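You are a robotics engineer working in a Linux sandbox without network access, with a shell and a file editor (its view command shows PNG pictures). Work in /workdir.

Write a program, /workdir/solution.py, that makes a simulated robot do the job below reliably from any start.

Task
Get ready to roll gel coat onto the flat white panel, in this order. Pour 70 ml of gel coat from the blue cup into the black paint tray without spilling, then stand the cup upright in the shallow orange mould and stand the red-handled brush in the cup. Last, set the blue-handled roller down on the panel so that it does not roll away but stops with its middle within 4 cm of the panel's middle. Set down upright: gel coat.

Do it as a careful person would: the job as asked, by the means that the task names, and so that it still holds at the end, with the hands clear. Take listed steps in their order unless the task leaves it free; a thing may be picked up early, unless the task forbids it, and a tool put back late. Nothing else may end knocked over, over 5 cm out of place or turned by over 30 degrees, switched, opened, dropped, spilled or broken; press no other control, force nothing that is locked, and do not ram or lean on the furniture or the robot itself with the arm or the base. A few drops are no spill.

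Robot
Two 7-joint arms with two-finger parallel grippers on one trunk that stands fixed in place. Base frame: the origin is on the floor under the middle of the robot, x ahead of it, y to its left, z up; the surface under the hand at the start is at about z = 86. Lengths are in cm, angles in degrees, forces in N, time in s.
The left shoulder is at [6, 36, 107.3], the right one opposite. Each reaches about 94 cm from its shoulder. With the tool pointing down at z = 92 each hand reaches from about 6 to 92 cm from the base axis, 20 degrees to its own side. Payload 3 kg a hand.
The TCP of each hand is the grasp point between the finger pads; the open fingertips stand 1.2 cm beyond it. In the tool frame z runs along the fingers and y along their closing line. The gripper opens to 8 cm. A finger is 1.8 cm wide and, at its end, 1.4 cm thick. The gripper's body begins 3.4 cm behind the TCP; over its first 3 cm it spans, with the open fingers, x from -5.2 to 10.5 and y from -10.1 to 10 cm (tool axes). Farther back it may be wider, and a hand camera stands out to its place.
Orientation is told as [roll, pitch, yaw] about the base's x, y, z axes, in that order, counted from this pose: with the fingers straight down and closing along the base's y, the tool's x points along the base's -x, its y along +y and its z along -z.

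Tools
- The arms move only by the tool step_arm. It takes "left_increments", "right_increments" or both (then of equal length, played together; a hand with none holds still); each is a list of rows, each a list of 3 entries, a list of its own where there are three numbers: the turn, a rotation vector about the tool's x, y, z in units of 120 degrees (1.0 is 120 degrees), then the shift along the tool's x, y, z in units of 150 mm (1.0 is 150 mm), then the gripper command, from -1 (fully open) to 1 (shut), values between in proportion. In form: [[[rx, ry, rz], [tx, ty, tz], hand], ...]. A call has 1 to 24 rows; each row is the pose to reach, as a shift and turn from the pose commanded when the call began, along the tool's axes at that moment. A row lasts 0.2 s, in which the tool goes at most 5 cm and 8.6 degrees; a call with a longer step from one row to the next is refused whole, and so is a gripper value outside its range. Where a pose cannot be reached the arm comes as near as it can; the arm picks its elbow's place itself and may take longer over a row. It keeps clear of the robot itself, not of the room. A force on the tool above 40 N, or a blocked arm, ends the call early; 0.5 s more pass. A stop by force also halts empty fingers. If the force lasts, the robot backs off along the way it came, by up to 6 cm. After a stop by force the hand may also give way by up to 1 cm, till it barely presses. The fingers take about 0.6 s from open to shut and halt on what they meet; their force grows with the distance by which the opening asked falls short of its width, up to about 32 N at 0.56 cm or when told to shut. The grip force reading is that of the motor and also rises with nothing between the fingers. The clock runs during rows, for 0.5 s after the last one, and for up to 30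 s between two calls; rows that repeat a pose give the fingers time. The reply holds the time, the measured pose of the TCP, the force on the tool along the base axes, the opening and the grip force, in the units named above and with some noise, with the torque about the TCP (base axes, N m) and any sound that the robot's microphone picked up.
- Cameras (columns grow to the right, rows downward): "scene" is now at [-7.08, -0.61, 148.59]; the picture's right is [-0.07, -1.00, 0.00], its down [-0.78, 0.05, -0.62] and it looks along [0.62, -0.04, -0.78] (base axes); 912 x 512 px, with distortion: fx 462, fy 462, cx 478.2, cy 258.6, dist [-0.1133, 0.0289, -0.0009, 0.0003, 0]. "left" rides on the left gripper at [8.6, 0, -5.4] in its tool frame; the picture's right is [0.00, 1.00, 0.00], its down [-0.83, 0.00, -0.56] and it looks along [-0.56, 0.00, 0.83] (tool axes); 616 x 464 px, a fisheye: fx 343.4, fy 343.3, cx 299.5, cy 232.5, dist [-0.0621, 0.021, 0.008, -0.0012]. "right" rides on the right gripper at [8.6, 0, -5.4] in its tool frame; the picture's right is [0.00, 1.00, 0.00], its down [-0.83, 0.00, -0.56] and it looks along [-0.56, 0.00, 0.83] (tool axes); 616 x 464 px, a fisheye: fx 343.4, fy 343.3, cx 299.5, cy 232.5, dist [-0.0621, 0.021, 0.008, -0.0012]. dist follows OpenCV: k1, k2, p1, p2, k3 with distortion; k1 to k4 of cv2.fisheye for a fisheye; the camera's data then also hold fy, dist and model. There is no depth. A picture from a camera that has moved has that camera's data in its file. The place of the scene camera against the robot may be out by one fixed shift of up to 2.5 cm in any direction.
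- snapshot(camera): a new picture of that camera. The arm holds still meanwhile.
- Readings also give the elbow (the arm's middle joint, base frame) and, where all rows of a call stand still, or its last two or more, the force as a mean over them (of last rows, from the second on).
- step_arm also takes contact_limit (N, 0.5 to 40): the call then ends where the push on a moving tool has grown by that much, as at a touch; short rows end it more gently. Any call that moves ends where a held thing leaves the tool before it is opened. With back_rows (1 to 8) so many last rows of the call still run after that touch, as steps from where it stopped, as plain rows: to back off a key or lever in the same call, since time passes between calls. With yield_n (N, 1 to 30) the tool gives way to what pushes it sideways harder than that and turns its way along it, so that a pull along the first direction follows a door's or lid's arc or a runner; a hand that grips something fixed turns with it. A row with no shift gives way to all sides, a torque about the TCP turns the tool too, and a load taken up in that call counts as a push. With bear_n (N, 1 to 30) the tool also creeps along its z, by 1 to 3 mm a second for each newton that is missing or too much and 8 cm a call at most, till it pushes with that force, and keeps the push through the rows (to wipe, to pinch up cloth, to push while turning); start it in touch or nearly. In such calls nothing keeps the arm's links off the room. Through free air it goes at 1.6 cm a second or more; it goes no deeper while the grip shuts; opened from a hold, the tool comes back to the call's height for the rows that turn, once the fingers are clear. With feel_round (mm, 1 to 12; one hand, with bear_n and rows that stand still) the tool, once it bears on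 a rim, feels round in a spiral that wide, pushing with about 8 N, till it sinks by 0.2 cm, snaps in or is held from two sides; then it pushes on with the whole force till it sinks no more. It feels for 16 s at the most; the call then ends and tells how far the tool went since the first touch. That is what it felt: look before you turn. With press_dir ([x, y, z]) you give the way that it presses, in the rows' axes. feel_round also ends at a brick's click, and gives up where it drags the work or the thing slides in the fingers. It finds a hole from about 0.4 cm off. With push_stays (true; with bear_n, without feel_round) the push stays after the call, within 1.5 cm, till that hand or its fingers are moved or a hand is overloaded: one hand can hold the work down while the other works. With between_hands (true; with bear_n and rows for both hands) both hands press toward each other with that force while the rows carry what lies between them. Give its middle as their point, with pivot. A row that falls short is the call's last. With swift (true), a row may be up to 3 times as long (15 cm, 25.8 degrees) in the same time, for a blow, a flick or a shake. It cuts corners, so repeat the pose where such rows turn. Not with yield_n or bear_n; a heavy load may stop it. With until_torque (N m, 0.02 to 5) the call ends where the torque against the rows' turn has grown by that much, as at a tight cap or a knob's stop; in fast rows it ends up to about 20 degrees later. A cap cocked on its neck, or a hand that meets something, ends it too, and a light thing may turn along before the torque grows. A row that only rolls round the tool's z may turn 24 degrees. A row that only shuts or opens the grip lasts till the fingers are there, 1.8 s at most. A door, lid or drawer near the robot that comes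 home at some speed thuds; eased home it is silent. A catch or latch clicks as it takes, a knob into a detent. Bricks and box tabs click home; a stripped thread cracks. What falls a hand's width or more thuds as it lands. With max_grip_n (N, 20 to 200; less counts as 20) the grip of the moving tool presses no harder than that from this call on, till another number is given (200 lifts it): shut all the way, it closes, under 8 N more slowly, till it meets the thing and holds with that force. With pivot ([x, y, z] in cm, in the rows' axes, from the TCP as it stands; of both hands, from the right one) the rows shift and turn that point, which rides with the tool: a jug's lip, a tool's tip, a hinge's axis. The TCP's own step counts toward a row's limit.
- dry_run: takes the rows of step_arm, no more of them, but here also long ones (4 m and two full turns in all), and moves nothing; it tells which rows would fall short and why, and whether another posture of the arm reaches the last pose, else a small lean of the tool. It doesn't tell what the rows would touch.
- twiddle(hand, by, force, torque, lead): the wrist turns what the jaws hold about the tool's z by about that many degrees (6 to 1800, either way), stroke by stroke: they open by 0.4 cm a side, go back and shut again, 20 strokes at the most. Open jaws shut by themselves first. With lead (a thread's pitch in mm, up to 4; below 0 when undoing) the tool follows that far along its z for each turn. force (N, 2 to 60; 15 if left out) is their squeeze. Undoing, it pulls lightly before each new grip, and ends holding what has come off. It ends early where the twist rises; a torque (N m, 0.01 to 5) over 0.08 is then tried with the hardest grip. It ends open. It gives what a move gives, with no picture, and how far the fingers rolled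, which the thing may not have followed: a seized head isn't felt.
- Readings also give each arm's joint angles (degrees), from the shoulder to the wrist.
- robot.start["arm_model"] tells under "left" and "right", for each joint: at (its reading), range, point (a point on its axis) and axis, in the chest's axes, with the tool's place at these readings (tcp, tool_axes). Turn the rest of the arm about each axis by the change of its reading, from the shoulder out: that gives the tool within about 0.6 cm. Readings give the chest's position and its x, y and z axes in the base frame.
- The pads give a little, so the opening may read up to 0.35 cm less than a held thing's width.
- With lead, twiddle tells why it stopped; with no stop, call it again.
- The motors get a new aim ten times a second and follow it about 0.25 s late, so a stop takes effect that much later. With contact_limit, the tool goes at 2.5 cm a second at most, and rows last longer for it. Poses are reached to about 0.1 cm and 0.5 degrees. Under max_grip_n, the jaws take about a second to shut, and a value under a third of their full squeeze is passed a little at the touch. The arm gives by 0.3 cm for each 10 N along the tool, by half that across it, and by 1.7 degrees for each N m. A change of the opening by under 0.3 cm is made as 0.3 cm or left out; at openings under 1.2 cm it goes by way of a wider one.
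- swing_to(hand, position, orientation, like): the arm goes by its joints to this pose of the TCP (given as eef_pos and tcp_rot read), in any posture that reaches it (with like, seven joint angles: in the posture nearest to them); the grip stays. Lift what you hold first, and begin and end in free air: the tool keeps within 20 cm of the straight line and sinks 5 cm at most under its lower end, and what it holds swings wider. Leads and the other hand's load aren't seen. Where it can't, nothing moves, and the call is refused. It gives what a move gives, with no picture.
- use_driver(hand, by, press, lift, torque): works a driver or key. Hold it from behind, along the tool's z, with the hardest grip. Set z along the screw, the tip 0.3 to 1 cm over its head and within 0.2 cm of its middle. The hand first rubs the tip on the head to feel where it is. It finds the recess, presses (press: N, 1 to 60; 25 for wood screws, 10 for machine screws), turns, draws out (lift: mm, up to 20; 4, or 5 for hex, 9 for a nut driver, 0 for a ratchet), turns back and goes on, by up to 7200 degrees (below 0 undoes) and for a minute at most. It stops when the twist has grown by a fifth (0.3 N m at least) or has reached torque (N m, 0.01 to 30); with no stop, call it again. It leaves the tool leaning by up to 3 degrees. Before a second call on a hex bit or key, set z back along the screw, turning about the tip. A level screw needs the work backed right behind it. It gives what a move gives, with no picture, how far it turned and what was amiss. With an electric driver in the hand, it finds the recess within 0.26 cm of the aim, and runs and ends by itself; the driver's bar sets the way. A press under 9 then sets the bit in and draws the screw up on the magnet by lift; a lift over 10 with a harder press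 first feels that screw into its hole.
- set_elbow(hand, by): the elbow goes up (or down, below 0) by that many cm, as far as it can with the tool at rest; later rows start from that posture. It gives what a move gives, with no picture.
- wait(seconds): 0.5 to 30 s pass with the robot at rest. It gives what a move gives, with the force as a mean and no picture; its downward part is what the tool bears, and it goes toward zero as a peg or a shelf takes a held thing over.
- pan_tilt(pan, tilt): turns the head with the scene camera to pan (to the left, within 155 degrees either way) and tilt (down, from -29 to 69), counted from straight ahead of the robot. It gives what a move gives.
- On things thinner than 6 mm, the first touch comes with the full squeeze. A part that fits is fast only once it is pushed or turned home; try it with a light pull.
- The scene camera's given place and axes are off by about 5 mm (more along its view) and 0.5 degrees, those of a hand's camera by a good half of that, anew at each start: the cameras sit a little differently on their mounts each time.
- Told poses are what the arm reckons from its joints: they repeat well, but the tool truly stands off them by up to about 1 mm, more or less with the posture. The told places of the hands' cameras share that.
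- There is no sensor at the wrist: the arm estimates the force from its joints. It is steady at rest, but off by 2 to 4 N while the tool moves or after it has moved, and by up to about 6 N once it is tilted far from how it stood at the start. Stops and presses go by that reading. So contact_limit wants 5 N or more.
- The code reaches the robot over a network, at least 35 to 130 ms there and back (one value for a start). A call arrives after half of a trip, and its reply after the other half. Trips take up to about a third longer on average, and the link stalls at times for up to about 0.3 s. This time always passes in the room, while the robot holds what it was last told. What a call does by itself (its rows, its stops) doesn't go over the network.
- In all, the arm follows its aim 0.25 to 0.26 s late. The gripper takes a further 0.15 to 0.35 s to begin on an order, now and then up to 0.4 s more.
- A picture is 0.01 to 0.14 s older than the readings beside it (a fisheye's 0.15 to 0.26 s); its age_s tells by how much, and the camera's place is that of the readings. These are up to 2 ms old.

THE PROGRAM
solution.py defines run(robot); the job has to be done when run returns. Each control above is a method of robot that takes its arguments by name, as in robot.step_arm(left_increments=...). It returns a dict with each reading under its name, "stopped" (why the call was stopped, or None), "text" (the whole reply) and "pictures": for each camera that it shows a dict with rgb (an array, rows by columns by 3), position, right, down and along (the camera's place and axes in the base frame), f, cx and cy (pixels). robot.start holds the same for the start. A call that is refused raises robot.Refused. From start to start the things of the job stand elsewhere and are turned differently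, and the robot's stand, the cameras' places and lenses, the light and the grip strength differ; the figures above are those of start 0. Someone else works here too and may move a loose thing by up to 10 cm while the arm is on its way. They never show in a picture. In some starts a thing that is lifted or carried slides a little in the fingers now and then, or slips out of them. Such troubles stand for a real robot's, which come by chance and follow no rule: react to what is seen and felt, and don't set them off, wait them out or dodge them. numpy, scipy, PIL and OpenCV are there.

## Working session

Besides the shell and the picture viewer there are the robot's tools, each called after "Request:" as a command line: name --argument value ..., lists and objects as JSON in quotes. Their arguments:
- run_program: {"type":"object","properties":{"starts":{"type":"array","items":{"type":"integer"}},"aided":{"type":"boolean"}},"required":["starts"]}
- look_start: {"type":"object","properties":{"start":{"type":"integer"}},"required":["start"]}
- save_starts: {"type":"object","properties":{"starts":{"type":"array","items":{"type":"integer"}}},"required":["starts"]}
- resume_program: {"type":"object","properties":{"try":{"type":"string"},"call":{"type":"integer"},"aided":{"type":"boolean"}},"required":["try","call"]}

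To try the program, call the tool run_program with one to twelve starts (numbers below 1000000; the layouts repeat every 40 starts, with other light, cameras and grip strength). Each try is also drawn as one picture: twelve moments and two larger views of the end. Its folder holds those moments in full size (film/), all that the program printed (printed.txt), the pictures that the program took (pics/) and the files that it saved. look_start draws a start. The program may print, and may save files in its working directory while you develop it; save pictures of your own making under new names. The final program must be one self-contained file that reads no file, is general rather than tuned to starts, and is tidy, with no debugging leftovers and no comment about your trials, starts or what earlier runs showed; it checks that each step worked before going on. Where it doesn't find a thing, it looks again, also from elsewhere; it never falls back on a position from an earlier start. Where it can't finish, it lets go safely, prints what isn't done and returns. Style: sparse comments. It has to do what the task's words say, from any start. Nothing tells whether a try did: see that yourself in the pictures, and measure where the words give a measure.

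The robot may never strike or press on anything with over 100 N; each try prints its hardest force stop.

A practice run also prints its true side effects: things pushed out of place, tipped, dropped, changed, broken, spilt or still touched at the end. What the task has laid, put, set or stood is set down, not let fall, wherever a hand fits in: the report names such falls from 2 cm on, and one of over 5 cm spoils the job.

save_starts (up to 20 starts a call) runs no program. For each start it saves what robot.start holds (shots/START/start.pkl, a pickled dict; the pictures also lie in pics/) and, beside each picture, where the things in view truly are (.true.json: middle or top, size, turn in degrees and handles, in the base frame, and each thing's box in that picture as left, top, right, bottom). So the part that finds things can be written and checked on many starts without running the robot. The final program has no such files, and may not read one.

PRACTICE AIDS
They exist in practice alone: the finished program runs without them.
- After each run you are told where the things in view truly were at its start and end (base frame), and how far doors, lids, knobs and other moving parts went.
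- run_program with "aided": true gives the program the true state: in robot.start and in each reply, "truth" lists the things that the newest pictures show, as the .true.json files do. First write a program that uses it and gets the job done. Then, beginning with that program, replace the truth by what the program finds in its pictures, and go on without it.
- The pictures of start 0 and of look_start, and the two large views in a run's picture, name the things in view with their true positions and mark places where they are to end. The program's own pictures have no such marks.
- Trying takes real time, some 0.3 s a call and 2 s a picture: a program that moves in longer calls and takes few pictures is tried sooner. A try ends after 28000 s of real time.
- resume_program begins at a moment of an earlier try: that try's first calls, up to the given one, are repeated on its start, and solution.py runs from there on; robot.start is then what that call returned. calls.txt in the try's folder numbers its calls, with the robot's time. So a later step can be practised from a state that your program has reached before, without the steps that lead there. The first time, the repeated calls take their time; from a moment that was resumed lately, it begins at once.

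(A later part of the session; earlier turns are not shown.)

```bash
cd /workdir; ls; ls parts dev; cat dev/build.sh; wc -l parts/* solution.py
```

```text
__pycache__
dev
parts
parts_old
parts_v1
pics
runs
shots
solution.py
start0
dev:
a.png
aided.py
aided_solution.py
base.py
brief.sh
build.sh
calib.py
cam.py
cupgeo.py
cupgeo2.py
cups.png
data.py
e0.pkl
e1.py
e2.py
e3.py
e4.py
e5.py
ed.py
gs.sh
kin.py
level.py
level2.py
mc.py
mounts.pkl
s0.png
s1.png
s2.png
s3.png
sheet.py
show.py
show2.py
show3.py
sum.sh
t_bic.py
t_bm.py
t_cal.py
t_col.py
t_diag.py
t_find.py
t_fp.py
t_g2.py
t_gauge.py
t_hand.py
t_held.py
t_ik.py
t_lay.py
t_ortho.py
t_pan.py
t_plan.py
t_r1.py
t_tilt.py
t_track.py
t_tray.py
t_unwrap.py
t_view.py
tail.py
truth.py

parts:
p0_geo.py
p1_chain.py
p3_cam.py
p4_find.py
p5_cup.py
p6_arm.py
p7_cell.py
p8_job.py
#!/bin/bash
cd /workdir
cat parts/{p0_geo,p1_chain,p3_cam,p4_find,p5_cup,p6_arm,p7_cell,p8_job}.py > solution.py
if [ "$1" != clean ]; then cat dev/tail.py >> solution.py; fi
python -m py_compile solution.py && wc -l solution.py
    62 parts/p0_geo.py
    53 parts/p1_chain.py
   129 parts/p3_cam.py
   132 parts/p4_find.py
   118 parts/p5_cup.py
   256 parts/p6_arm.py
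   143 parts/p7_cell.py
   439 parts/p8_job.py
  1449 solution.py
  2781 total
```

```bash
cd /workdir; cat parts/p0_geo.py parts/p1_chain.py parts/p3_cam.py parts/p4_find.py
```

```text
"""Pour gel coat, stand the cup in the mould and the brush in the cup, lay the roller on the panel."""
import copy
import itertools
from collections import namedtuple
from contextlib import suppress

import cv2
import numpy as np
from scipy.ndimage import gaussian_filter1d
from scipy.spatial.transform import Rotation as Rot

UP = np.array([0.0, 0.0, 1.0])
BENCH = 86.0


class Trouble(Exception):
    pass


class Lost(Trouble):
    pass


class Short(Trouble):
    pass


def unit(v):
    return v / np.linalg.norm(v, axis=-1, keepdims=True)


def wrap(deg, period=360.0):
    return (deg + period / 2) % period - period / 2


def heading(deg):
    a = np.radians(deg)
    return np.stack([np.cos(a), np.sin(a), 0 * a], -1)


def bearing(v):
    return np.degrees(np.arctan2(v[..., 1], v[..., 0]))


def turn(axis, deg):
    return Rot.from_rotvec(deg * unit(np.asarray(axis, float)), degrees=True).as_matrix()


FLIP = np.diag([1.0, -1.0, -1.0])


def tool(az, lean, roll=0.0):
    """Tool axes with the camera's side toward az and the fingers leaning that way by lean."""
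    return Rot.from_euler('ZYX', [az, -lean, roll], degrees=True).as_matrix() @ FLIP


def tool_angles(R):
    return Rot.from_matrix(R @ FLIP).as_euler('ZYX', degrees=True) * [1, -1, 1]


def between(Ra, Rb):
    return np.degrees(Rot.from_matrix(Ra.T @ Rb).magnitude())


class Chain:
    """Kinematics of one arm, for many postures at once."""

    def __init__(self, start, side):
        model = start['arm_model'][side]
        chest, origin = np.array(start['chest axes'], float).T, np.array(start['chest position'], float)
        self.q0 = np.array(model['at'], float)
        self.lo, self.hi = np.array(model['range'], float).T
        self.points = np.array(model['point']) @ chest.T + origin
        self.axes = unit(np.array(model['axis']) @ chest.T)
        self.tcp = chest @ model['tcp'] + origin
        self.tool = chest @ np.array(model['tool_axes']).T
        self.shoulder = self.points[0]
        self.sense = -np.sign(self.axes[6] @ self.tool[:, 2])

    def forward(self, q):
        R, t = np.tile(np.eye(3), (len(q), 1, 1)), np.zeros((len(q), 3))
        points, axes = np.zeros((2, len(q), 7, 3))
        for i in range(7):
            points[:, i], axes[:, i] = R @ self.points[i] + t, R @ self.axes[i]
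            R = R @ Rot.from_rotvec(np.outer(q[:, i] - self.q0[i], self.axes[i]), degrees=True).as_matrix()
            t = points[:, i] - R @ self.points[i]
        return R @ self.tcp + t, R @ self.tool, points, axes

    def seed(self, p, R):
        rho = bearing(p - self.shoulder)
        az = np.array([tool_angles(r)[0] for r in R])
        q = np.tile([0.0, 25, 0, 100, 0, 50, 0], (len(p), 1))
        q[:, 0] = rho * self.axes[0, 2]
        q[:, 6] = wrap(self.sense * (az - rho - 180) + 45) - 45
        return q

    def solve(self, q, p, R, rounds):
        """Postures near q that reach the poses, elbow up and off the limits; also how far they miss."""
        for k in range(rounds + 1):
            tcp, axes_now, points, axes = self.forward(q)
            error = np.c_[(p - tcp) / 40, Rot.from_matrix(R @ axes_now.transpose(0, 2, 1)).as_rotvec()]
            if k == rounds:
                return q, 40 * np.linalg.norm(error, axis=1)
            J = np.concatenate([np.cross(axes, tcp[:, None] - points) / 40, axes], 2).transpose(0, 2, 1)
            inverse = J.transpose(0, 2, 1) @ np.linalg.inv(J @ J.transpose(0, 2, 1) + 1e-3 * np.eye(6))
            ease = np.clip(self.lo + 25 - q, 0, None) - np.clip(q - self.hi + 25, 0, None) - 0.15 * q * [0, 0, 1, 0, 0, 0, 0]
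            ease *= k < rounds - 2
            step = ease + (inverse @ (np.degrees(error) - (J @ ease[..., None])[..., 0])[..., None])[..., 0]
            q = np.clip(q + step / np.maximum(1, abs(step).max(1, keepdims=True) / 20), self.lo, self.hi)

    def posture(self, p, R):
        return self.solve(self.seed(p[None], R[None]), p[None], R[None], 25)[0][0]

    def margin(self, q):
        return np.minimum(q - self.lo, self.hi - q).min(1)


def blur(image, sigma):
    return cv2.GaussianBlur(image, (0, 0), sigma)


def ramp(x, zero, one):
    return np.clip((x - zero) / (one - zero), 0, 1)


class Picture:
    def __init__(self, data):
        self.rgb = np.asarray(data['rgb'], np.float32)
        self.p = np.array(data['position'], float)
        u, _, vt = np.linalg.svd(np.array([data['right'], data['down'], data['along']], float).T)
        self.R = u @ vt
        self.f = np.array([data['f'], data.get('fy', data['f'])], float)
        self.c = np.array([data['cx'], data['cy']], float)
        self.k = np.array(data['dist'], float)
        self.fisheye = data['model'] == 'fisheye'
        self.clear = np.ones(self.rgb.shape[:2], np.float32)
        if self.fisheye:
            v, u = np.indices(self.clear.shape)
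            self.clear[(v > 448 - 0.00062 * (u - 300) ** 2) | (np.hypot(u - self.c[0], v - self.c[1]) > 335)] = 0
        logs = np.log(blur(self.rgb, 0.6) + 5)
        chroma = logs[..., [0, 2]] - logs[..., 1:2]
        a, b = np.moveaxis(chroma - np.median(chroma[(abs(chroma) < 0.3).all(-1) & (self.clear > 0)], axis=0), -1, 0)
        light = logs.mean(-1)
        self.maps = {'light': light, 'dark': -2 * np.exp(np.minimum(light - np.percentile(light, 70), 0)),
                     'white': (logs.min(-1) - np.hypot(a, b)) / 0.5,
                     'blue': ramp(b - a, 0.15, 0.6), 'cool': ramp(b - a, -1.0, -0.5) + ramp(b - a, 0.15, 0.6) / 2,
                     'red': ramp(a + np.minimum(b, 0) * 1.2, 0.04, 0.22),
                     'brown': ramp(np.minimum(-b, 3 * a), 0.06, 0.2), 'orange': ramp(np.minimum(-b, 1.6 * a), 0.35, 0.6)}

    def remounted(self, mount):
        other = copy.copy(self)
        other.p, other.R = self.p + self.R @ mount[:3], self.R @ Rot.from_rotvec(mount[3:], degrees=True).as_matrix()
        return other

    def project(self, points):
        q, k = (points - self.p) @ self.R, self.k
        if self.fisheye:
            r = np.hypot(q[..., 0], q[..., 1]) + 1e-9
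            t = np.minimum(np.arctan2(r, q[..., 2]), 1.5)
            uv = q[..., :2] * (t * np.polyval(np.r_[k[::-1], 1], t * t) / r)[..., None]
        else:
            x, y = np.moveaxis(np.clip(q[..., :2] / np.maximum(q[..., 2:], 1e-3), -1.6, 1.6), -1, 0)
            r2 = x * x + y * y
            g = 1 + r2 * (k[0] + r2 * (k[1] + r2 * k[4]))
            uv = np.stack([x * g + 2 * k[2] * x * y + k[3] * (r2 + 2 * x * x),
                           y * g + 2 * k[3] * x * y + k[2] * (r2 + 2 * y * y)], -1)
        return uv * self.f + self.c

    def on_plane(self, uv, z):
        K = np.array([[self.f[0], 0, self.c[0]], [0, self.f[1], self.c[1]], [0, 0, 1]])
        undistort = cv2.fisheye.undistortPoints if self.fisheye else cv2.undistortPoints
        n = undistort(np.asarray(uv, float).reshape(-1, 1, 2), K, self.k).reshape(-1, 2)
        d = np.c_[n, np.ones(len(n))] @ self.R.T
        return self.p + d * ((z - self.p[2]) / d[:, 2:])

    def without(self, points, margin):
        """The picture with the part that these points span left out of account."""
        other, hull = copy.copy(self), cv2.convexHull(self.project(points).round().astype(np.int32))
        other.clear = cv2.polylines(cv2.fillConvexPoly(self.clear.copy(), hull, 0), [hull], True, 0, 2 * margin)
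        return other

    def sample(self, name, points, res=0.0):
        """A map's values at an array of points, smoothed to that spacing, and which of them are in view."""
        uv = self.project(points).astype(np.float32)
        pixels = res * self.f[0] / np.linalg.norm(points.mean((0, 1)) - self.p)
        source = blur(self.maps[name], 0.4 * pixels) if pixels > 1.5 else self.maps[name]
        return (cv2.remap(source, uv, None, cv2.INTER_LINEAR, borderMode=cv2.BORDER_REPLICATE),
                cv2.remap(self.clear, uv, None, cv2.INTER_NEAREST))

    def plan(self, name, centre, half, res, level, yaw=0.0):
        """A map less its local mean, as seen from above on the level plane through centre, and what is in view."""
        u, v = np.meshgrid(*(np.arange(-round(h / res), round(h / res) + 1) * res for h in np.broadcast_to(half, 2)))
        image, seen = self.sample(name, centre + u[..., None] * heading(yaw) + v[..., None] * heading(yaw + 90), res)
        return (image - blur(image * seen, level / res) / (blur(seen, level / res) + 1e-4)) * seen, seen


def robust_fit(residual, x, scale, rounds=6):
    """Gauss-Newton with Cauchy weights; residual(x) gives the measured misfits and the priors' misfits."""
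    for _ in range(rounds):
        misfit, prior = residual(x)
        r = np.r_[misfit, prior]
        J = np.stack([(np.concatenate(residual(x + 1e-4 * d)) - r) / 1e-4 for d in np.eye(len(x))], 1)
        w = np.r_[1 / (1 + (misfit / scale) ** 2), np.ones(len(prior))]
        x = x - np.linalg.solve(J.T @ (J * w[:, None]) + 1e-9 * np.eye(len(x)), J.T @ (w * r))
    return x


def bench_matches(a, b, centre, half=30.0, res=0.1, size=16, reach=18):
    """Pixels of two pictures that show the same grain of the bench top."""
    (A, seen_a), (B, seen_b) = (picture.plan('light', centre, half, res, 0.6) for picture in (a, b))
    A, B, m = blur(A, 1.2), blur(B, 1.2), size + reach
    seen = cv2.erode(seen_a * seen_b, np.ones((2 * size + 9,) * 2, np.uint8))
    pairs = []
    for i, j in itertools.product(range(m, len(A) - m, 15), repeat=2):
        if seen[i, j]:
            s = cv2.matchTemplate(B[i - m:i + m + 1, j - m:j + m + 1], A[i - size:i + size + 1, j - size:j + size + 1],
                                  cv2.TM_CCOEFF_NORMED)
            v, u = np.unravel_index(s.argmax(), s.shape)
            if s[v, u] > 0.75 and 0 < min(u, v) and max(u, v) < 2 * reach:
                top = s[v - 1:v + 2, u - 1:u + 2]
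                slope = np.array([top[1, 2] - top[1, 0], top[2, 1] - top[0, 1]]) / 2
                cross = (top[0, 0] + top[2, 2] - top[0, 2] - top[2, 0]) / 4
                bend = np.array([[top[1] @ [1, -2, 1], cross], [cross, top[:, 1] @ [1, -2, 1]]])
                if np.linalg.eigvalsh(bend).max() < -0.015:
                    pairs.append([[j, i], np.array([j + u, i + v]) - reach - np.linalg.solve(bend, slope)])
    spots = centre + np.pad(np.reshape(pairs, (-1, 2, 2)) * res - half, ((0, 0), (0, 0), (0, 1)))
    return a.project(spots[:, 0]), b.project(spots[:, 1])


def camera_mount(pictures, centre):
    """The shift and turn of a hand's camera that make the bench top agree in its pictures, or None."""
    links = [(a, b, *bench_matches(a, b, centre)) for a, b in itertools.combinations(pictures, 2)]
    links = [link for link in links if len(link[2]) > 8]

    def residual(mount):
        return np.concatenate([(a.remounted(mount).on_plane(u, BENCH) - b.remounted(mount).on_plane(v, BENCH))[:, :2].ravel()
                               for a, b, u, v in links]), 0.2 * mount

    if len(links) < 2:
        return None
    mount = np.zeros(6)
    for scale in (0.5, 0.15, 0.04):
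        mount = robust_fit(residual, mount, scale)
    return mount if (abs(residual(mount)[0]) < 0.08).sum() > 80 and abs(mount).max() < 1.5 else None


def mirrored(*stations):
    """An outline from its half widths along the thing's x."""
    side = np.array(stations, float)
    return np.r_[side * [1, -1], side[::-1]]


def oblong(length, width):
    return mirrored((-length, width), (length, width))


BRUSH_HANDLE = mirrored((-11.1, 0.1), (-10.8, 0.8), (-10, 1.3), (-8.5, 1.5), (-7, 1.45), (-5, 1.2), (-3.5, 1.07),
                        (-2.8, 1.12), (-2, 1.3), (-1, 1.72), (0, 2.08), (0.8, 2.27), (1.47, 2.37))
ROLLER_HANDLE = mirrored((-5.7, 0.6), (-5.2, 1.15), (5.2, 1.15), (5.7, 0.6))
TRAY_RIM = mirrored((-16.7, 11.7), (-16.1, 13.1), (-14.7, 13.7), (14.7, 13.7), (16.1, 13.1), (16.7, 11.7))
CUP_RIM = 3.62 * heading(np.arange(0, 360, 10.0))[:, :2]
# An outline at a height in one of a picture's maps; foot scales it where the sides show too, radius rounds its edge.
Look = namedtuple('Look', 'kind height outline foot radius', defaults=(0, 0))
LOOKS = {'cup': [Look('blue', 9.9, CUP_RIM, foot=0.77)],
         'cup in mould': [Look('cool', 9.9, CUP_RIM, foot=0.77)],
         'tray': [Look('dark', 6.4, TRAY_RIM, foot=0.89)],
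         'mould': [Look('brown', 2.6, oblong(13.8, 10.8)), Look('orange', 2.6, oblong(11.3, 8.3))],
         'panel': [Look('white', 1.2, oblong(7.5, 10))],
         'brush': [Look('red', 0.9, BRUSH_HANDLE, radius=0.8), Look('dark', 0.9, mirrored((5.4, 2.5), (11.0, 2.55)), radius=0.7)],
         'roller': [Look('blue', 1.2, ROLLER_HANDLE, radius=1.15)]}
PERIOD = {'cup': 1, 'cup in mould': 1, 'brush': 360, 'tray': 180, 'mould': 180, 'panel': 180, 'roller': 180}


def placed(outline, pose, height):
    return pose[:3] + np.c_[outline, np.full(len(outline), height)] @ turn(UP, pose[3]).T


def spaced(ring, count):
    ring = np.r_[ring, ring[:1]]
    run = np.r_[0, np.linalg.norm(np.diff(ring, axis=0), axis=1).cumsum()]
    return np.stack([np.interp(np.arange(count) * run[-1] / count, run, column) for column in ring.T], 1)


def stencil(outline, yaw, res, band):
    """Weights that are positive just inside an outline and negative just outside."""
    n = int((np.linalg.norm(outline, axis=1).max() + 2 * band) / res)
    mask = np.zeros((2 * n + 1, 2 * n + 1), np.uint8)
    corners = (outline @ turn(UP, yaw)[:2, :2].T / res + n) * 16
    cv2.fillPoly(mask, [corners.round().astype(np.int32)], 255, cv2.LINE_AA, 4)
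    weights = mask - blur(mask.astype(np.float32), band / res)
    return (weights - weights.mean()) / weights.clip(0).sum()


def candidates(picture, name, centre, half, count, yaw):
    """Poses (x, y, foot, yaw) round the centre at which the picture is most like the thing."""
    res, band, step = (0.4, 1.1, 10.0) if name not in ('tray', 'mould', 'panel') else (0.6, 1.2, 5.0)
    yaws, scores = np.arange(0, PERIOD[name], step), 0
    if yaw is not None and PERIOD[name] > 1:
        yaws = yaw + np.arange(-40, 41, step)
    for rank, look in enumerate(LOOKS[name]):
        stencils = [stencil(look.outline * [1, 1 + look.radius / 5], yaw, res, band) for yaw in yaws]
        extent = (np.round(np.divide(half, res)) + len(stencils[0]) // 2) * res
        image = picture.plan(look.kind, centre + look.height * UP, extent, res, 3.0)[0].clip(-0.4, 0.4)
        scores = scores + np.array([cv2.matchTemplate(image, s, cv2.TM_CCORR) for s in stencils]) / (1 + 2 * rank)
    dy, dx = res * (np.indices(scores.shape[1:]).T - np.array(scores.shape[1:]) // 2).T
    poses = []
    for _ in range(count):
        k, v, u = np.unravel_index(scores.argmax(), scores.shape)
        poses.append(np.r_[centre + [dx[v, u], dy[v, u], 0], yaws[k]])
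        scores[(abs(wrap(yaws - yaws[k], PERIOD[name])) < 45)[:, None, None] & (np.hypot(dx - dx[v, u], dy - dy[v, u]) < 6)] = -9
    return poses


def silhouette(picture, look, pose, count=100):
    """Evenly spaced points on an outline as this camera sees it, with their outward normals."""
    ring = placed(look.outline, pose, look.height)
    if look.foot:
        low = picture.p + (placed(look.foot * look.outline, pose, 0) - picture.p) * (1 - look.height / (picture.p[2] - pose[2]))
        both = np.r_[ring, low]
        ring = both[cv2.convexHull(both[:, :2].astype(np.float32), returnPoints=False)[:, 0]]
    points = spaced(ring, count)
    normals, rays = unit(np.cross(np.roll(points, -1, 0) - np.roll(points, 1, 0), UP)), points - picture.p
    slant = (normals * rays).sum(1, keepdims=True) / rays[:, 2:]
    return points + look.radius * (np.hypot(1, slant) - 1) * normals, normals


def fit_outline(picture, name, pose):
    """The pose moved onto the picture's edges, and the share of the outline that they bear out."""
    pose = pose.copy()
    grain = max(0.1, 1.2 * np.linalg.norm(pose[:3] - picture.p) / picture.f[0])
    for reach in (1.0, 0.8, 0.5, 0.4, 0.3):
        reach = reach * (1 if name in ('brush', 'roller') else 1.8) + grain
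        offsets = np.arange(-reach - 3 * grain, reach + 3 * grain, grain / 4)
        rows, misfit, weight, visible = [], [], [], []
        for rank, look in enumerate(LOOKS[name]):
            points, normals = silhouette(picture, look, pose, 100 // (1 + 2 * rank))
            values, seen = picture.sample(look.kind, points[:, None] + offsets[:, None] * normals[:, None])
            step = -12 * gaussian_filter1d(gaussian_filter1d(values, 0.7, axis=0, mode='wrap'), 4, order=1)[:, 12:-12]
            rows += [np.c_[normals[:, :2], np.radians(np.cross(points - pose[:3], normals)[:, 2]) * (PERIOD[name] > 1)]]
            misfit += [offsets[12:-12][step.argmax(1)]]
            weight += [ramp(step.max(1), 0.1, 0.35) * seen.min(1)]
            visible += [seen.min(1)]
        J, misfit, weight, visible = map(np.concatenate, (rows, misfit, weight, visible))
        x = np.zeros(3)
        for _ in range(4):
            w = weight / (1 + ((misfit - J @ x) / (reach / 2.5)) ** 2)
            x = np.linalg.solve(J.T @ (J * w[:, None]) + np.diag([0.5, 0.5, 0.005]), J.T @ (w * misfit))
        pose[[0, 1, 3]] += x
    return (weight * (abs(misfit - J @ x) < 0.2 + 1.5 * grain)).sum() / max(visible.sum(), 0.6 * len(visible)), pose


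def search(picture, name, centre, half, count, yaw=None):
    """Likely poses of a thing, turned about as yaw says if that is given, with their support and best first."""
    fits = [fit_outline(picture, name, pose) for pose in candidates(picture, name, centre, half, count, yaw)]
    return sorted(fits, key=lambda fit: -fit[0])


def ribs(picture, pose):
    """How ribbed the tray is on the side of its +x."""
    image, seen = picture.plan('light', pose[:3] + 8.5 * heading(pose[3]) + 3.5 * UP, (4, 7), 0.1, 0.5, pose[3])
    return np.median(abs(np.diff(blur(image, 1), axis=1))[seen[:, 1:] > 0]) if seen.mean() > 0.3 else np.nan


def wire(picture, pose):
    """How clearly a thin rod runs on from the roller's handle on the side of its +x."""
    image, seen = picture.plan('light', pose[:3] + 8.8 * heading(pose[3]) + 1.2 * UP, (2.4, 1.2), 0.05, 0.25, pose[3])
    return np.median(image, axis=1)[14:-14].std() if seen.mean() > 0.7 else np.nan


def brush_in_cup(picture, cup):
    """Whether red rises out of the cup while the cup itself still stands."""
    across = unit(np.cross(UP, cup[:3] - picture.p))
    spots = cup[:3] + np.arange(-7, 7, 0.2)[:, None] * across + np.arange(3, 19, 0.2)[:, None, None] * UP
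    red, seen = picture.sample('red', spots[45:])
    blue, _ = picture.sample('blue', spots[:30, 20:-20])
    return (red * seen).mean() > 0.07 and blue.mean() > 0.15
```

```bash
cd /workdir; cat parts/p5_cup.py parts/p6_arm.py
```

```text
class Edges:
    """The steepest step of an image within reach pixels of each point of a ring."""

    def __init__(self, picture, image, ring, reach, wanted=True):
        self.picture, uv = picture, picture.project(ring)
        self.normals = unit((np.roll(uv, -1, 0) - np.roll(uv, 1, 0))[:, ::-1] * [1, -1])
        self.normals *= np.sign(((uv - uv.mean(0)) * self.normals).sum())
        at = (uv[:, None] + self.normals[:, None] * np.arange(-reach - 3, reach + 3.1, 0.25)[:, None]).astype(np.float32)
        profiles = gaussian_filter1d(cv2.remap(image, at, None, cv2.INTER_LINEAR), 2.5, axis=0, mode='wrap')
        step = -gaussian_filter1d(profiles, 4.5, axis=1, order=1)[:, 12:-12]
        if image.ndim == 3:
            change = unit(gaussian_filter1d((profiles[:, :10] - profiles[:, -10:]).mean(1), 2, axis=0, mode='wrap') + 1e-9)
            step = (step * change[:, None]).sum(-1) / (np.linalg.norm(profiles.mean(1), axis=1, keepdims=True) + 1e-3)
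        self.strength = step.max(1).clip(0) * wanted * cv2.remap(picture.clear, at, None, cv2.INTER_NEAREST).min(1)
        near = abs(np.arange(step.shape[1]) - step.argmax(1)[:, None]) < 6
        w = (step - 0.7 * step.max(1, keepdims=True)).clip(0) * near + 1e-12
        self.places = (at[:, 12:-12] * w[..., None]).sum(1) / w.sum(1)[:, None]

    def misfit(self, ring):
        return ((self.picture.project(ring) - self.places) * self.normals).sum(1) * (self.strength > 0)

    def support(self, ring, within=0.8):
        return self.strength * (abs(self.misfit(ring)) < within)


RIM, LIP, BORE, TAPER, DEEP = 3.52, 0.1, 3.385, 0.072, 9.75


def spokes(axis):
    first = unit(np.cross([0.3, 0.9, 0.1], axis))
    return heading(np.arange(0, 360, 2.0))[:, :2] @ [first, np.cross(axis, first)]


def volume(axis, drop):
    """What the cup holds when the level is that far below the middle of its rim."""
    depth = (np.arange(2000) + 0.5) * DEEP / 2000
    r = BORE - TAPER * depth
    t = np.clip((drop - depth * axis[2]) / max(np.hypot(axis[0], axis[1]), 1e-3) / r, -1, 1)
    return (r * r * (np.arccos(t) - t * np.sqrt(1 - t * t))).mean() * DEEP


def brim_tilt(amount):
    """The tilt at which that amount just reaches the cup's lip."""
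    tilts = np.arange(100.0, 0, -1)
    held = [volume(turn([0, 1, 0], t) @ UP, BORE * np.sin(np.radians(t))) for t in tilts]
    return np.interp(amount, held, tilts)


class Gauge:
    """The rim, axis and contents of the cup in the hand, fitted to one picture from a guess of rim and axis."""

    def __init__(self, picture, rim, axis):
        self.picture, self.guess = picture, axis
        self.bluish = picture.rgb[..., 2] - picture.rgb[..., 0]
        # Colour differences in linear light are free of the white glint on the meniscus.
        self.colour = (picture.rgb / 255) ** 2.2 @ np.float32([[-1, -1], [0, 1.5], [1, 0]])
        x = np.r_[rim, 0, 0, 0]
        for reach in (30, 16, 8, 3):
            rim = Edges(picture, self.bluish, self.rim_points(x), reach)
            x = robust_fit(lambda y: (rim.misfit(self.rim_points(y)), 0.5 * y[3:]), x, reach / 4)
        tries = [np.r_[x[:5], drop] for drop in np.arange(1.5, 9, 0.25)]
        tries.sort(key=lambda y: -np.sqrt(self.pool_edges(y, 5).strength).sum())
        _, x, on_rim, self.support = max((self.refined(y) for y in tries[:4]), key=lambda fit: fit[0])
        self.rim, self.axis = x[:3], self.axis_of(x)
        self.amount = volume(self.axis, x[5])
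        self.sure = on_rim > 90 and self.support > 75

    def axis_of(self, x):
        return unit(self.guess + np.radians(x[3:5]) @ spokes(self.guess)[[0, 45]])

    def rim_points(self, x):
        axis = self.axis_of(x)
        ring = x[:3] - LIP * axis + RIM * spokes(axis)
        return ring + LIP * unit(np.cross(np.cross(axis, spokes(axis)), self.picture.p - ring))

    def pool_points(self, x):
        axis = self.axis_of(x)
        top, down = x[:3] + BORE * spokes(axis), -axis - TAPER * spokes(axis)
        return top + down * (x[2] - x[5] - top[:, 2:]) / down[:, 2:]

    def pool_edges(self, x, reach):
        points, axis, lens = self.pool_points(x), self.axis_of(x), self.picture.p
        mouth = lens + (points - lens) * ((x[:3] - lens) @ axis / ((points - lens) @ axis))[:, None]
        return Edges(self.picture, self.colour, points, reach, np.linalg.norm(mouth - x[:3], axis=1) < BORE - 0.05)

    def refined(self, x):
        for reach in (10, 6, 4, 3, 3):
            rim, pool = Edges(self.picture, self.bluish, self.rim_points(x), 3), self.pool_edges(x, reach)
            x = robust_fit(lambda y: (np.r_[rim.misfit(self.rim_points(y)), pool.misfit(self.pool_points(y))],
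                                      0.1 * y[3:5]), x, reach / 5, 4)
        on_rim, on_pool = rim.support(self.rim_points(x)), pool.support(self.pool_points(x))
        return np.sqrt(on_pool).sum(), x, np.count_nonzero(on_rim), np.count_nonzero(on_pool)


def held_brush(picture, middle, axes):
    """The middle and axes of the brush in the hand from a guess of them, or None."""
    shoulder = spaced(placed(BRUSH_HANDLE[BRUSH_HANDLE[:, 0] > -4], np.zeros(4), 0.05), 160)
    ferrule = spaced(placed(mirrored((1.47, 2.57), (5.17, 2.57)), np.zeros(4), 0.1), 160)
    ferrule[abs(ferrule[:, 1]) < 2.5] += [0, 0, 0.6]
    neck = np.array([-3.8, 0, 0])

    def pose(x):
        R = axes @ Rot.from_euler('YZ', x[3:], degrees=True).as_matrix()
        return middle + axes @ (neck + x[:3]) - R @ neck, R

    def ring(points, x):
        return pose(x)[0] + points @ pose(x)[1].T

    x, flanks = np.zeros(5), shoulder[:, 0] > -2.7
    for reach in (40, 20, 10, 6, 4, 3):
        found = [(shoulder, Edges(picture, picture.maps['red'] if reach > 8 else picture.rgb, ring(shoulder, x), reach, flanks))]
        if reach < 8:
            found.append((ferrule, Edges(picture, picture.rgb, ring(ferrule, x), reach)))
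        x = robust_fit(lambda y: (np.concatenate([e.misfit(ring(points, y)) for points, e in found]), y * [1, 3, 15, 0.1, 0.5]),
                       x, reach / 4, 4)
    return pose(x) if np.count_nonzero(found[0][1].support(ring(shoulder, x), 2)) > 0.5 * flanks.sum() else None


def grid(*ranges):
    return np.array(list(itertools.product(*ranges)), float)


# Points on the gripper's body, its camera and the wrist, in the tool frame.
BODY = np.r_[grid((-3.2, 0, 3.2), (-9.4, -7, -4.5, 0, 4.5, 7, 9.4), (-3.4,)),
             grid((-3.2, 3.2), (-10.1, 0, 10.1), (-4.2, -7, -10)),
             grid((-5.3,), (-2, 2), (-4.5,)), grid((7, 10.5), (-2.5, 2.5), (-4.3, -8)),
             grid((-4.5, 4.5), (-4.5, 4.5), (-12, -16))]
# The convex parts of what a hand may hold.
HULLS = {'cup': [np.r_[placed(CUP_RIM, np.zeros(4), 0), placed(0.8 * CUP_RIM, np.zeros(4), -10)]],
         'brush': [grid((-11, 11), (-2.6, 2.6), (0,))],
         'roller': [grid((-5.7, 6), (-1.3, 1.3), (0,)), grid((6, 14), (-0.4, 0.4), (0,)), grid((14, 20), (-6, 6), (0,))]}
AT_ZERO = np.diag([-1.0, 1.0, -1.0])
LENS, SIGHT = np.array([8.6, 0, -5.4]), unit(np.array([-0.46, 0, 0.89]))


def finger_points(opening):
    half = opening / 2
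    return np.r_[grid((-0.9, 0.9), (-half - 1.4, half + 1.4), (1.2,)), grid((-1, 1), (-half - 2.4, half + 2.4), (-1.5,))]


def gap(points, boxes):
    """Distance from points to the nearest box (x, y, yaw, half length, half width, top) on the bench."""
    least = np.full(points.shape[:-1], 99.0)
    for x, y, yaw, length, width, top in boxes:
        d = (points - [x, y, 0]) @ turn(UP, yaw)
        out = np.stack([abs(d[..., 0]) - length, abs(d[..., 1]) - width, d[..., 2] - top], -1)
        least = np.minimum(least, np.linalg.norm(np.maximum(out, 0), axis=-1) + np.minimum(out.max(-1), 0))
    return least


def line(a, b, step=4.0, spin=7.0):
    """Poses from a (left out) to b, at most step cm and spin degrees apart."""
    rotation = Rot.from_matrix(a[1].T @ b[1]).as_rotvec()
    n = int(np.ceil(max(1, np.linalg.norm(b[0] - a[0]) / step, between(a[1], b[1]) / spin)))
    return [(a[0] + (b[0] - a[0]) * s, a[1] @ Rot.from_rotvec(rotation * s).as_matrix()) for s in np.arange(1, n + 1) / n]


def split(paths):
    return (np.array([[pose[part] for pose in path] for path in paths]) for part in (0, 1))


class Arm:
    def __init__(self, cell, side):
        self.cell, self.robot, self.side = cell, cell.robot, side
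        self.chain = Chain(self.robot.start, side)
        self.opening = 8.0
        self.mount = None
        self.load = None

    def reading(self, key):
        return np.array(self.cell.state[f'{self.side}_{key}'], float)

    @property
    def p(self):
        return self.reading('eef_pos')

    @property
    def R(self):
        return Rot.from_euler('xyz', self.reading('tcp_rot'), degrees=True).as_matrix() @ AT_ZERO

    @property
    def width(self):
        return float(self.reading('gripper_width'))

    def held_parts(self):
        return [self.load.point + hull @ self.load.axes.T for hull in HULLS[self.load.name]] if self.load else []

    def rows(self, poses):
        p, R, last, rows = self.p, self.R, np.zeros(3), []
        for place, axes in poses:
            short = Rot.from_matrix(R.T @ axes).as_rotvec(degrees=True)
            last = min(short, short - 360 * unit(short + 1e-9), key=lambda v: np.linalg.norm(v - last))
            rows.append([(last / 120).tolist(), (R.T @ (place - p) / 15).tolist(), 1 - self.opening / 4])
        return {f'{self.side}_increments': rows}

    def play(self, poses, **options):
        """Runs through the poses; True if a touch that was asked for ended it early."""
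        for i in range(0, len(poses), 22):
            part = poses[i:i + 22]
            self.cell.state = self.robot.step_arm(**self.rows(part), **options)
            stopped = self.cell.state['stopped']
            if stopped and 'left the tool' in stopped:
                self.load = None
            elif stopped and 'contact_limit' in options:
                return True
            if stopped:
                raise Trouble(stopped)
            if np.linalg.norm(self.p - part[-1][0]) > 1 or between(self.R, part[-1][1]) > 3:
                raise Short(f'the {self.side} arm fell short')
        return False

    def move(self, p, R=None, step=4.0, spin=7.0, **options):
        return self.play(line((self.p, self.R), (p, self.R if R is None else R), step, spin), **options)

    def rise(self, height):
        if self.p[2] < BENCH + height:
            with suppress(Short):
                self.move(np.r_[self.p[:2], BENCH + height], step=1.5)

    def set_jaws(self, opening, **options):
        self.opening = opening
        self.play([(self.p, self.R)] * 6, **options)
        if self.width < opening - 0.8:
            raise Trouble(f'the {self.side} fingers do not open')

    def lower(self, p, R, slack=1.0):
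        """Brings the load down onto what is under it, which it should meet at this pose."""
        for height, step in ((1.5, 0.5), (-slack, 0.12)):
            while self.p[2] > p[2] + height + 0.2:
                before = self.p[2]
                if not self.move(p + height * UP, R, step, contact_limit=6):
                    break
                if self.p[2] < p[2] + 0.4 or self.p[2] > before - 0.3:
                    return

    def polar(self, p, R, last_joint):
        """Bearing, distance and height from the shoulder, then the tool's angles from that bearing."""
        d = p - self.chain.shoulder
        az, lean, roll = tool_angles(R)
        near = 180 + self.chain.sense * last_joint
        return np.array([bearing(d), np.hypot(d[0], d[1]), p[2], near + wrap(az - bearing(d) - near), lean, roll])

    def from_polar(self, x):
        return self.chain.shoulder * [1, 1, 0] + x[1] * heading(x[0]) + x[2] * UP, tool(x[0] + x[3], x[4], x[5])

    def above(self, x, height, easy):
        """The polar pose x raised to the height, and drawn toward the easy distance as far as the joints ask."""
        options = np.tile(x, (9, 1))
        options[:, 1], options[:, 2] = np.linspace(x[1], easy, 9), max(x[2], height)
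        if options[0, 2] > x[2]:
            fine = self.strain([[self.from_polar(o)] for o in options])[0] < 3.4
            return options[fine.argmax() if fine.any() else 0]
        return options[0]

    def along(self, stations, step, spin):
        poses = []
        for s, t in zip(stations, stations[1:]):
            d = t - s
            length = np.linalg.norm([np.radians(d[0]) * max(s[1], t[1]), d[1], d[2]])
            n = int(np.ceil(max(length / step, (abs(d[0] + d[3]) + np.hypot(d[4], d[5])) / spin) - 1e-3))
            poses += [self.from_polar(s + d * k / n) for k in range(1, n + 1)]
        return poses or [self.from_polar(stations[-1])]

    def route(self, p, R, height, step, spin):
        """Up to the height, round at a distance that is easy and clear, out and down to the pose."""
        q = self.chain.posture(p, R)
        a, b = self.polar(self.p, self.R, self.reading('joint angles')[6]), self.polar(p, R, q[6])
        middle, hull = np.clip((a[1] + b[1]) / 2, 50, 58), np.concatenate([BODY, *self.held_parts()])
        up, down = self.above(a, height, middle), self.above(b, height, middle)
        detours = [[np.r_[end[0], easy, end[2:]] for end in (up, down)] for easy in (middle, 50, 45)]
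        for detour in [[]] * int(abs(a - b)[3:].max() < 30) + detours:
            poses = self.along([a, up, *detour, down, b], step, spin)
            room = gap(np.array([place + hull @ axes.T for place, axes in poses]), self.cell.obstacles()).min(1)
            if room.min() > min(2, room[0], room[-1]) - 0.5:
                break
        return poses

    def reaches(self, poses):
        try:
            return not any('fall short' in key for key in self.robot.dry_run(**self.rows(poses)))
        except self.robot.Refused:
            return False

    def go(self, paths, costs, height=108.0, step=4.0, spin=7.0):
        """Travels to the start of the cheapest path that a dry run passes, and tells which that is."""
        order = [k for k in np.argsort(costs + self.cell.whim(len(costs))) if costs[k] < np.inf]
        for k in order[:5] + order[5::1 + len(order) // 16]:
            route = self.route(*paths[k][0], height, step, spin)
            if self.reaches(route[::-(1 + len(route) // 18)][::-1] + list(paths[k][1:])):
                self.play(route)
                return k
        raise Trouble(f'the {self.side} arm has no way there')

    def strain(self, paths):
        """For each path a cost that grows as a joint nears its end, infinite out of reach; and where the forearm goes."""
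        P, A = split(paths)
        q, cost, forearm = self.chain.seed(P[:, 0], A[:, 0]), 0, []
        for k in range(P.shape[1]):
            q, miss = self.chain.solve(q, P[:, k], A[:, k], 10 if k else 25)
            margin = self.chain.margin(q)
            cost = np.maximum(cost, np.where((miss < 0.15) & (margin > 2), 30 / (margin + 1), np.inf))
            forearm.append(self.chain.forward(q)[2][:, 3:5])
        return cost, np.concatenate(forearm, 1)

    def rate(self, paths, *handled, opening=8.0):
        """A cost for each path: low with room at the joints and round the hand, infinite if it won't do."""
        (cost, forearm), (P, A) = self.strain(paths), split(paths)
        body, tips = ((P[:, :, None] + points @ A.swapaxes(2, 3)).reshape(len(P), -1, 3) for points in (BODY, finger_points(opening)))
        room, leeway = (np.minimum(gap(np.concatenate([body, tips], 1), boxes).min(1), gap(forearm, boxes).min(1) - 7)
                        for boxes in (self.cell.boxes(*handled), self.cell.obstacles()))
        other_arm = np.linalg.norm((body - self.chain.shoulder * [1, -1, 1])[..., :2], axis=-1).min(1) - 14.5
        room = np.min([room, other_arm, body[..., 2].min(1) - BENCH, forearm[..., 2].min(1) - BENCH - 9], 0)
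        cost += np.maximum(2 / room.clip(0.3), 2 / leeway.clip(1) + 2 * (1 - leeway).clip(0))
        return np.where((room > 0.3) & (leeway > -7), cost, np.inf)

    def around(self, place, step):
        """Bearings for the hand's camera side at a place that the last joint allows, and their turn from the shoulder's."""
        turns = 180 + self.chain.sense * np.arange(-180.0, 95, step)
        return bearing(place - self.chain.shoulder) + turns, turns

    def straighten(self):
        """Swings back to the plain posture, from which the joints drift as the hand moves about."""
        plain = self.chain.posture(self.p, self.R)
        if abs(self.reading('joint angles') - plain).max() > 20:
            with suppress(self.robot.Refused):
                self.cell.state = self.robot.swing_to(hand=self.side, position=self.p.tolist(), like=plain.tolist(),
                                                      orientation=self.reading('tcp_rot').tolist())

    def park(self):
        """Out to the side and clear of the head's view."""
        outward = np.sign(self.chain.shoulder[1])
        p, R = np.array([32, 68 * outward, 126]), tool(180 + 30 * outward, 0)
        if np.linalg.norm(self.p - p) > 2:
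            try:
                self.go([[(p, R)]], [0], height=114)
            except Trouble:
                self.rise(34)
                self.straighten()
                self.go([[(p, R)]], [0], height=114)
        self.straighten()

    def snapshot(self, rest=0.5):
        self.cell.state = self.robot.wait(seconds=rest)
        picture = Picture(self.robot.snapshot(camera=self.side)['pictures'][self.side])
        return picture if self.mount is None else picture.remounted(self.mount)

    def look(self):
        """A picture from the hand, with the fingers and what they hold left out."""
        picture, half = self.snapshot(), self.width / 2
        finger = np.r_[grid((-1, 1), (half, half + 1.5), (1.2, -0.8)), grid((-1.3, 1.3), (half + 0.5, half + 3.6), (-3.4,))]
        for part in (finger, finger * [1, -1, 1], *self.held_parts()):
            picture = picture.without(self.p + part @ self.R.T, 10)
        return picture

    def view(self, target, distance, slant=27.0, turn_by=180.0):
        """A picture of the target, as nearly from above and turned as wished as reach and room allow."""
        azs, turns = self.around(target, 15)
        options = grid(range(len(azs)), (-20, -5, 10, 20, 27, 35, 45))
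        index, leans = options[:, 0].astype(int), options[:, 1]
        paths = [[(target - R @ (distance * SIGHT + LENS), R)] for R in map(tool, azs[index], leans)]
        self.go(paths, self.rate(paths) + 0.012 * abs(turns[index] - turn_by) + 0.08 * abs(leans - slant))
        self.straighten()
        return self.look()

    def calibrate(self, place):
        """Finds how the camera sits on the hand from three views of the bench there; gives these views."""
        place, sense = np.r_[place[:2], BENCH], self.chain.sense
        aside = np.cross(UP, unit((place - self.chain.shoulder) * [1, 1, 0])) * sense
        pictures = [self.view(place + shift * aside, distance, slant, 180 + sense * j7)
                    for shift, distance, slant, j7 in ((7, 40, 10, 40), (-6, 38, 0, -30), (3, 31, 30, -110))]
        self.mount = camera_mount(pictures, place)
        return pictures if self.mount is None else [picture.remounted(self.mount) for picture in pictures]
```

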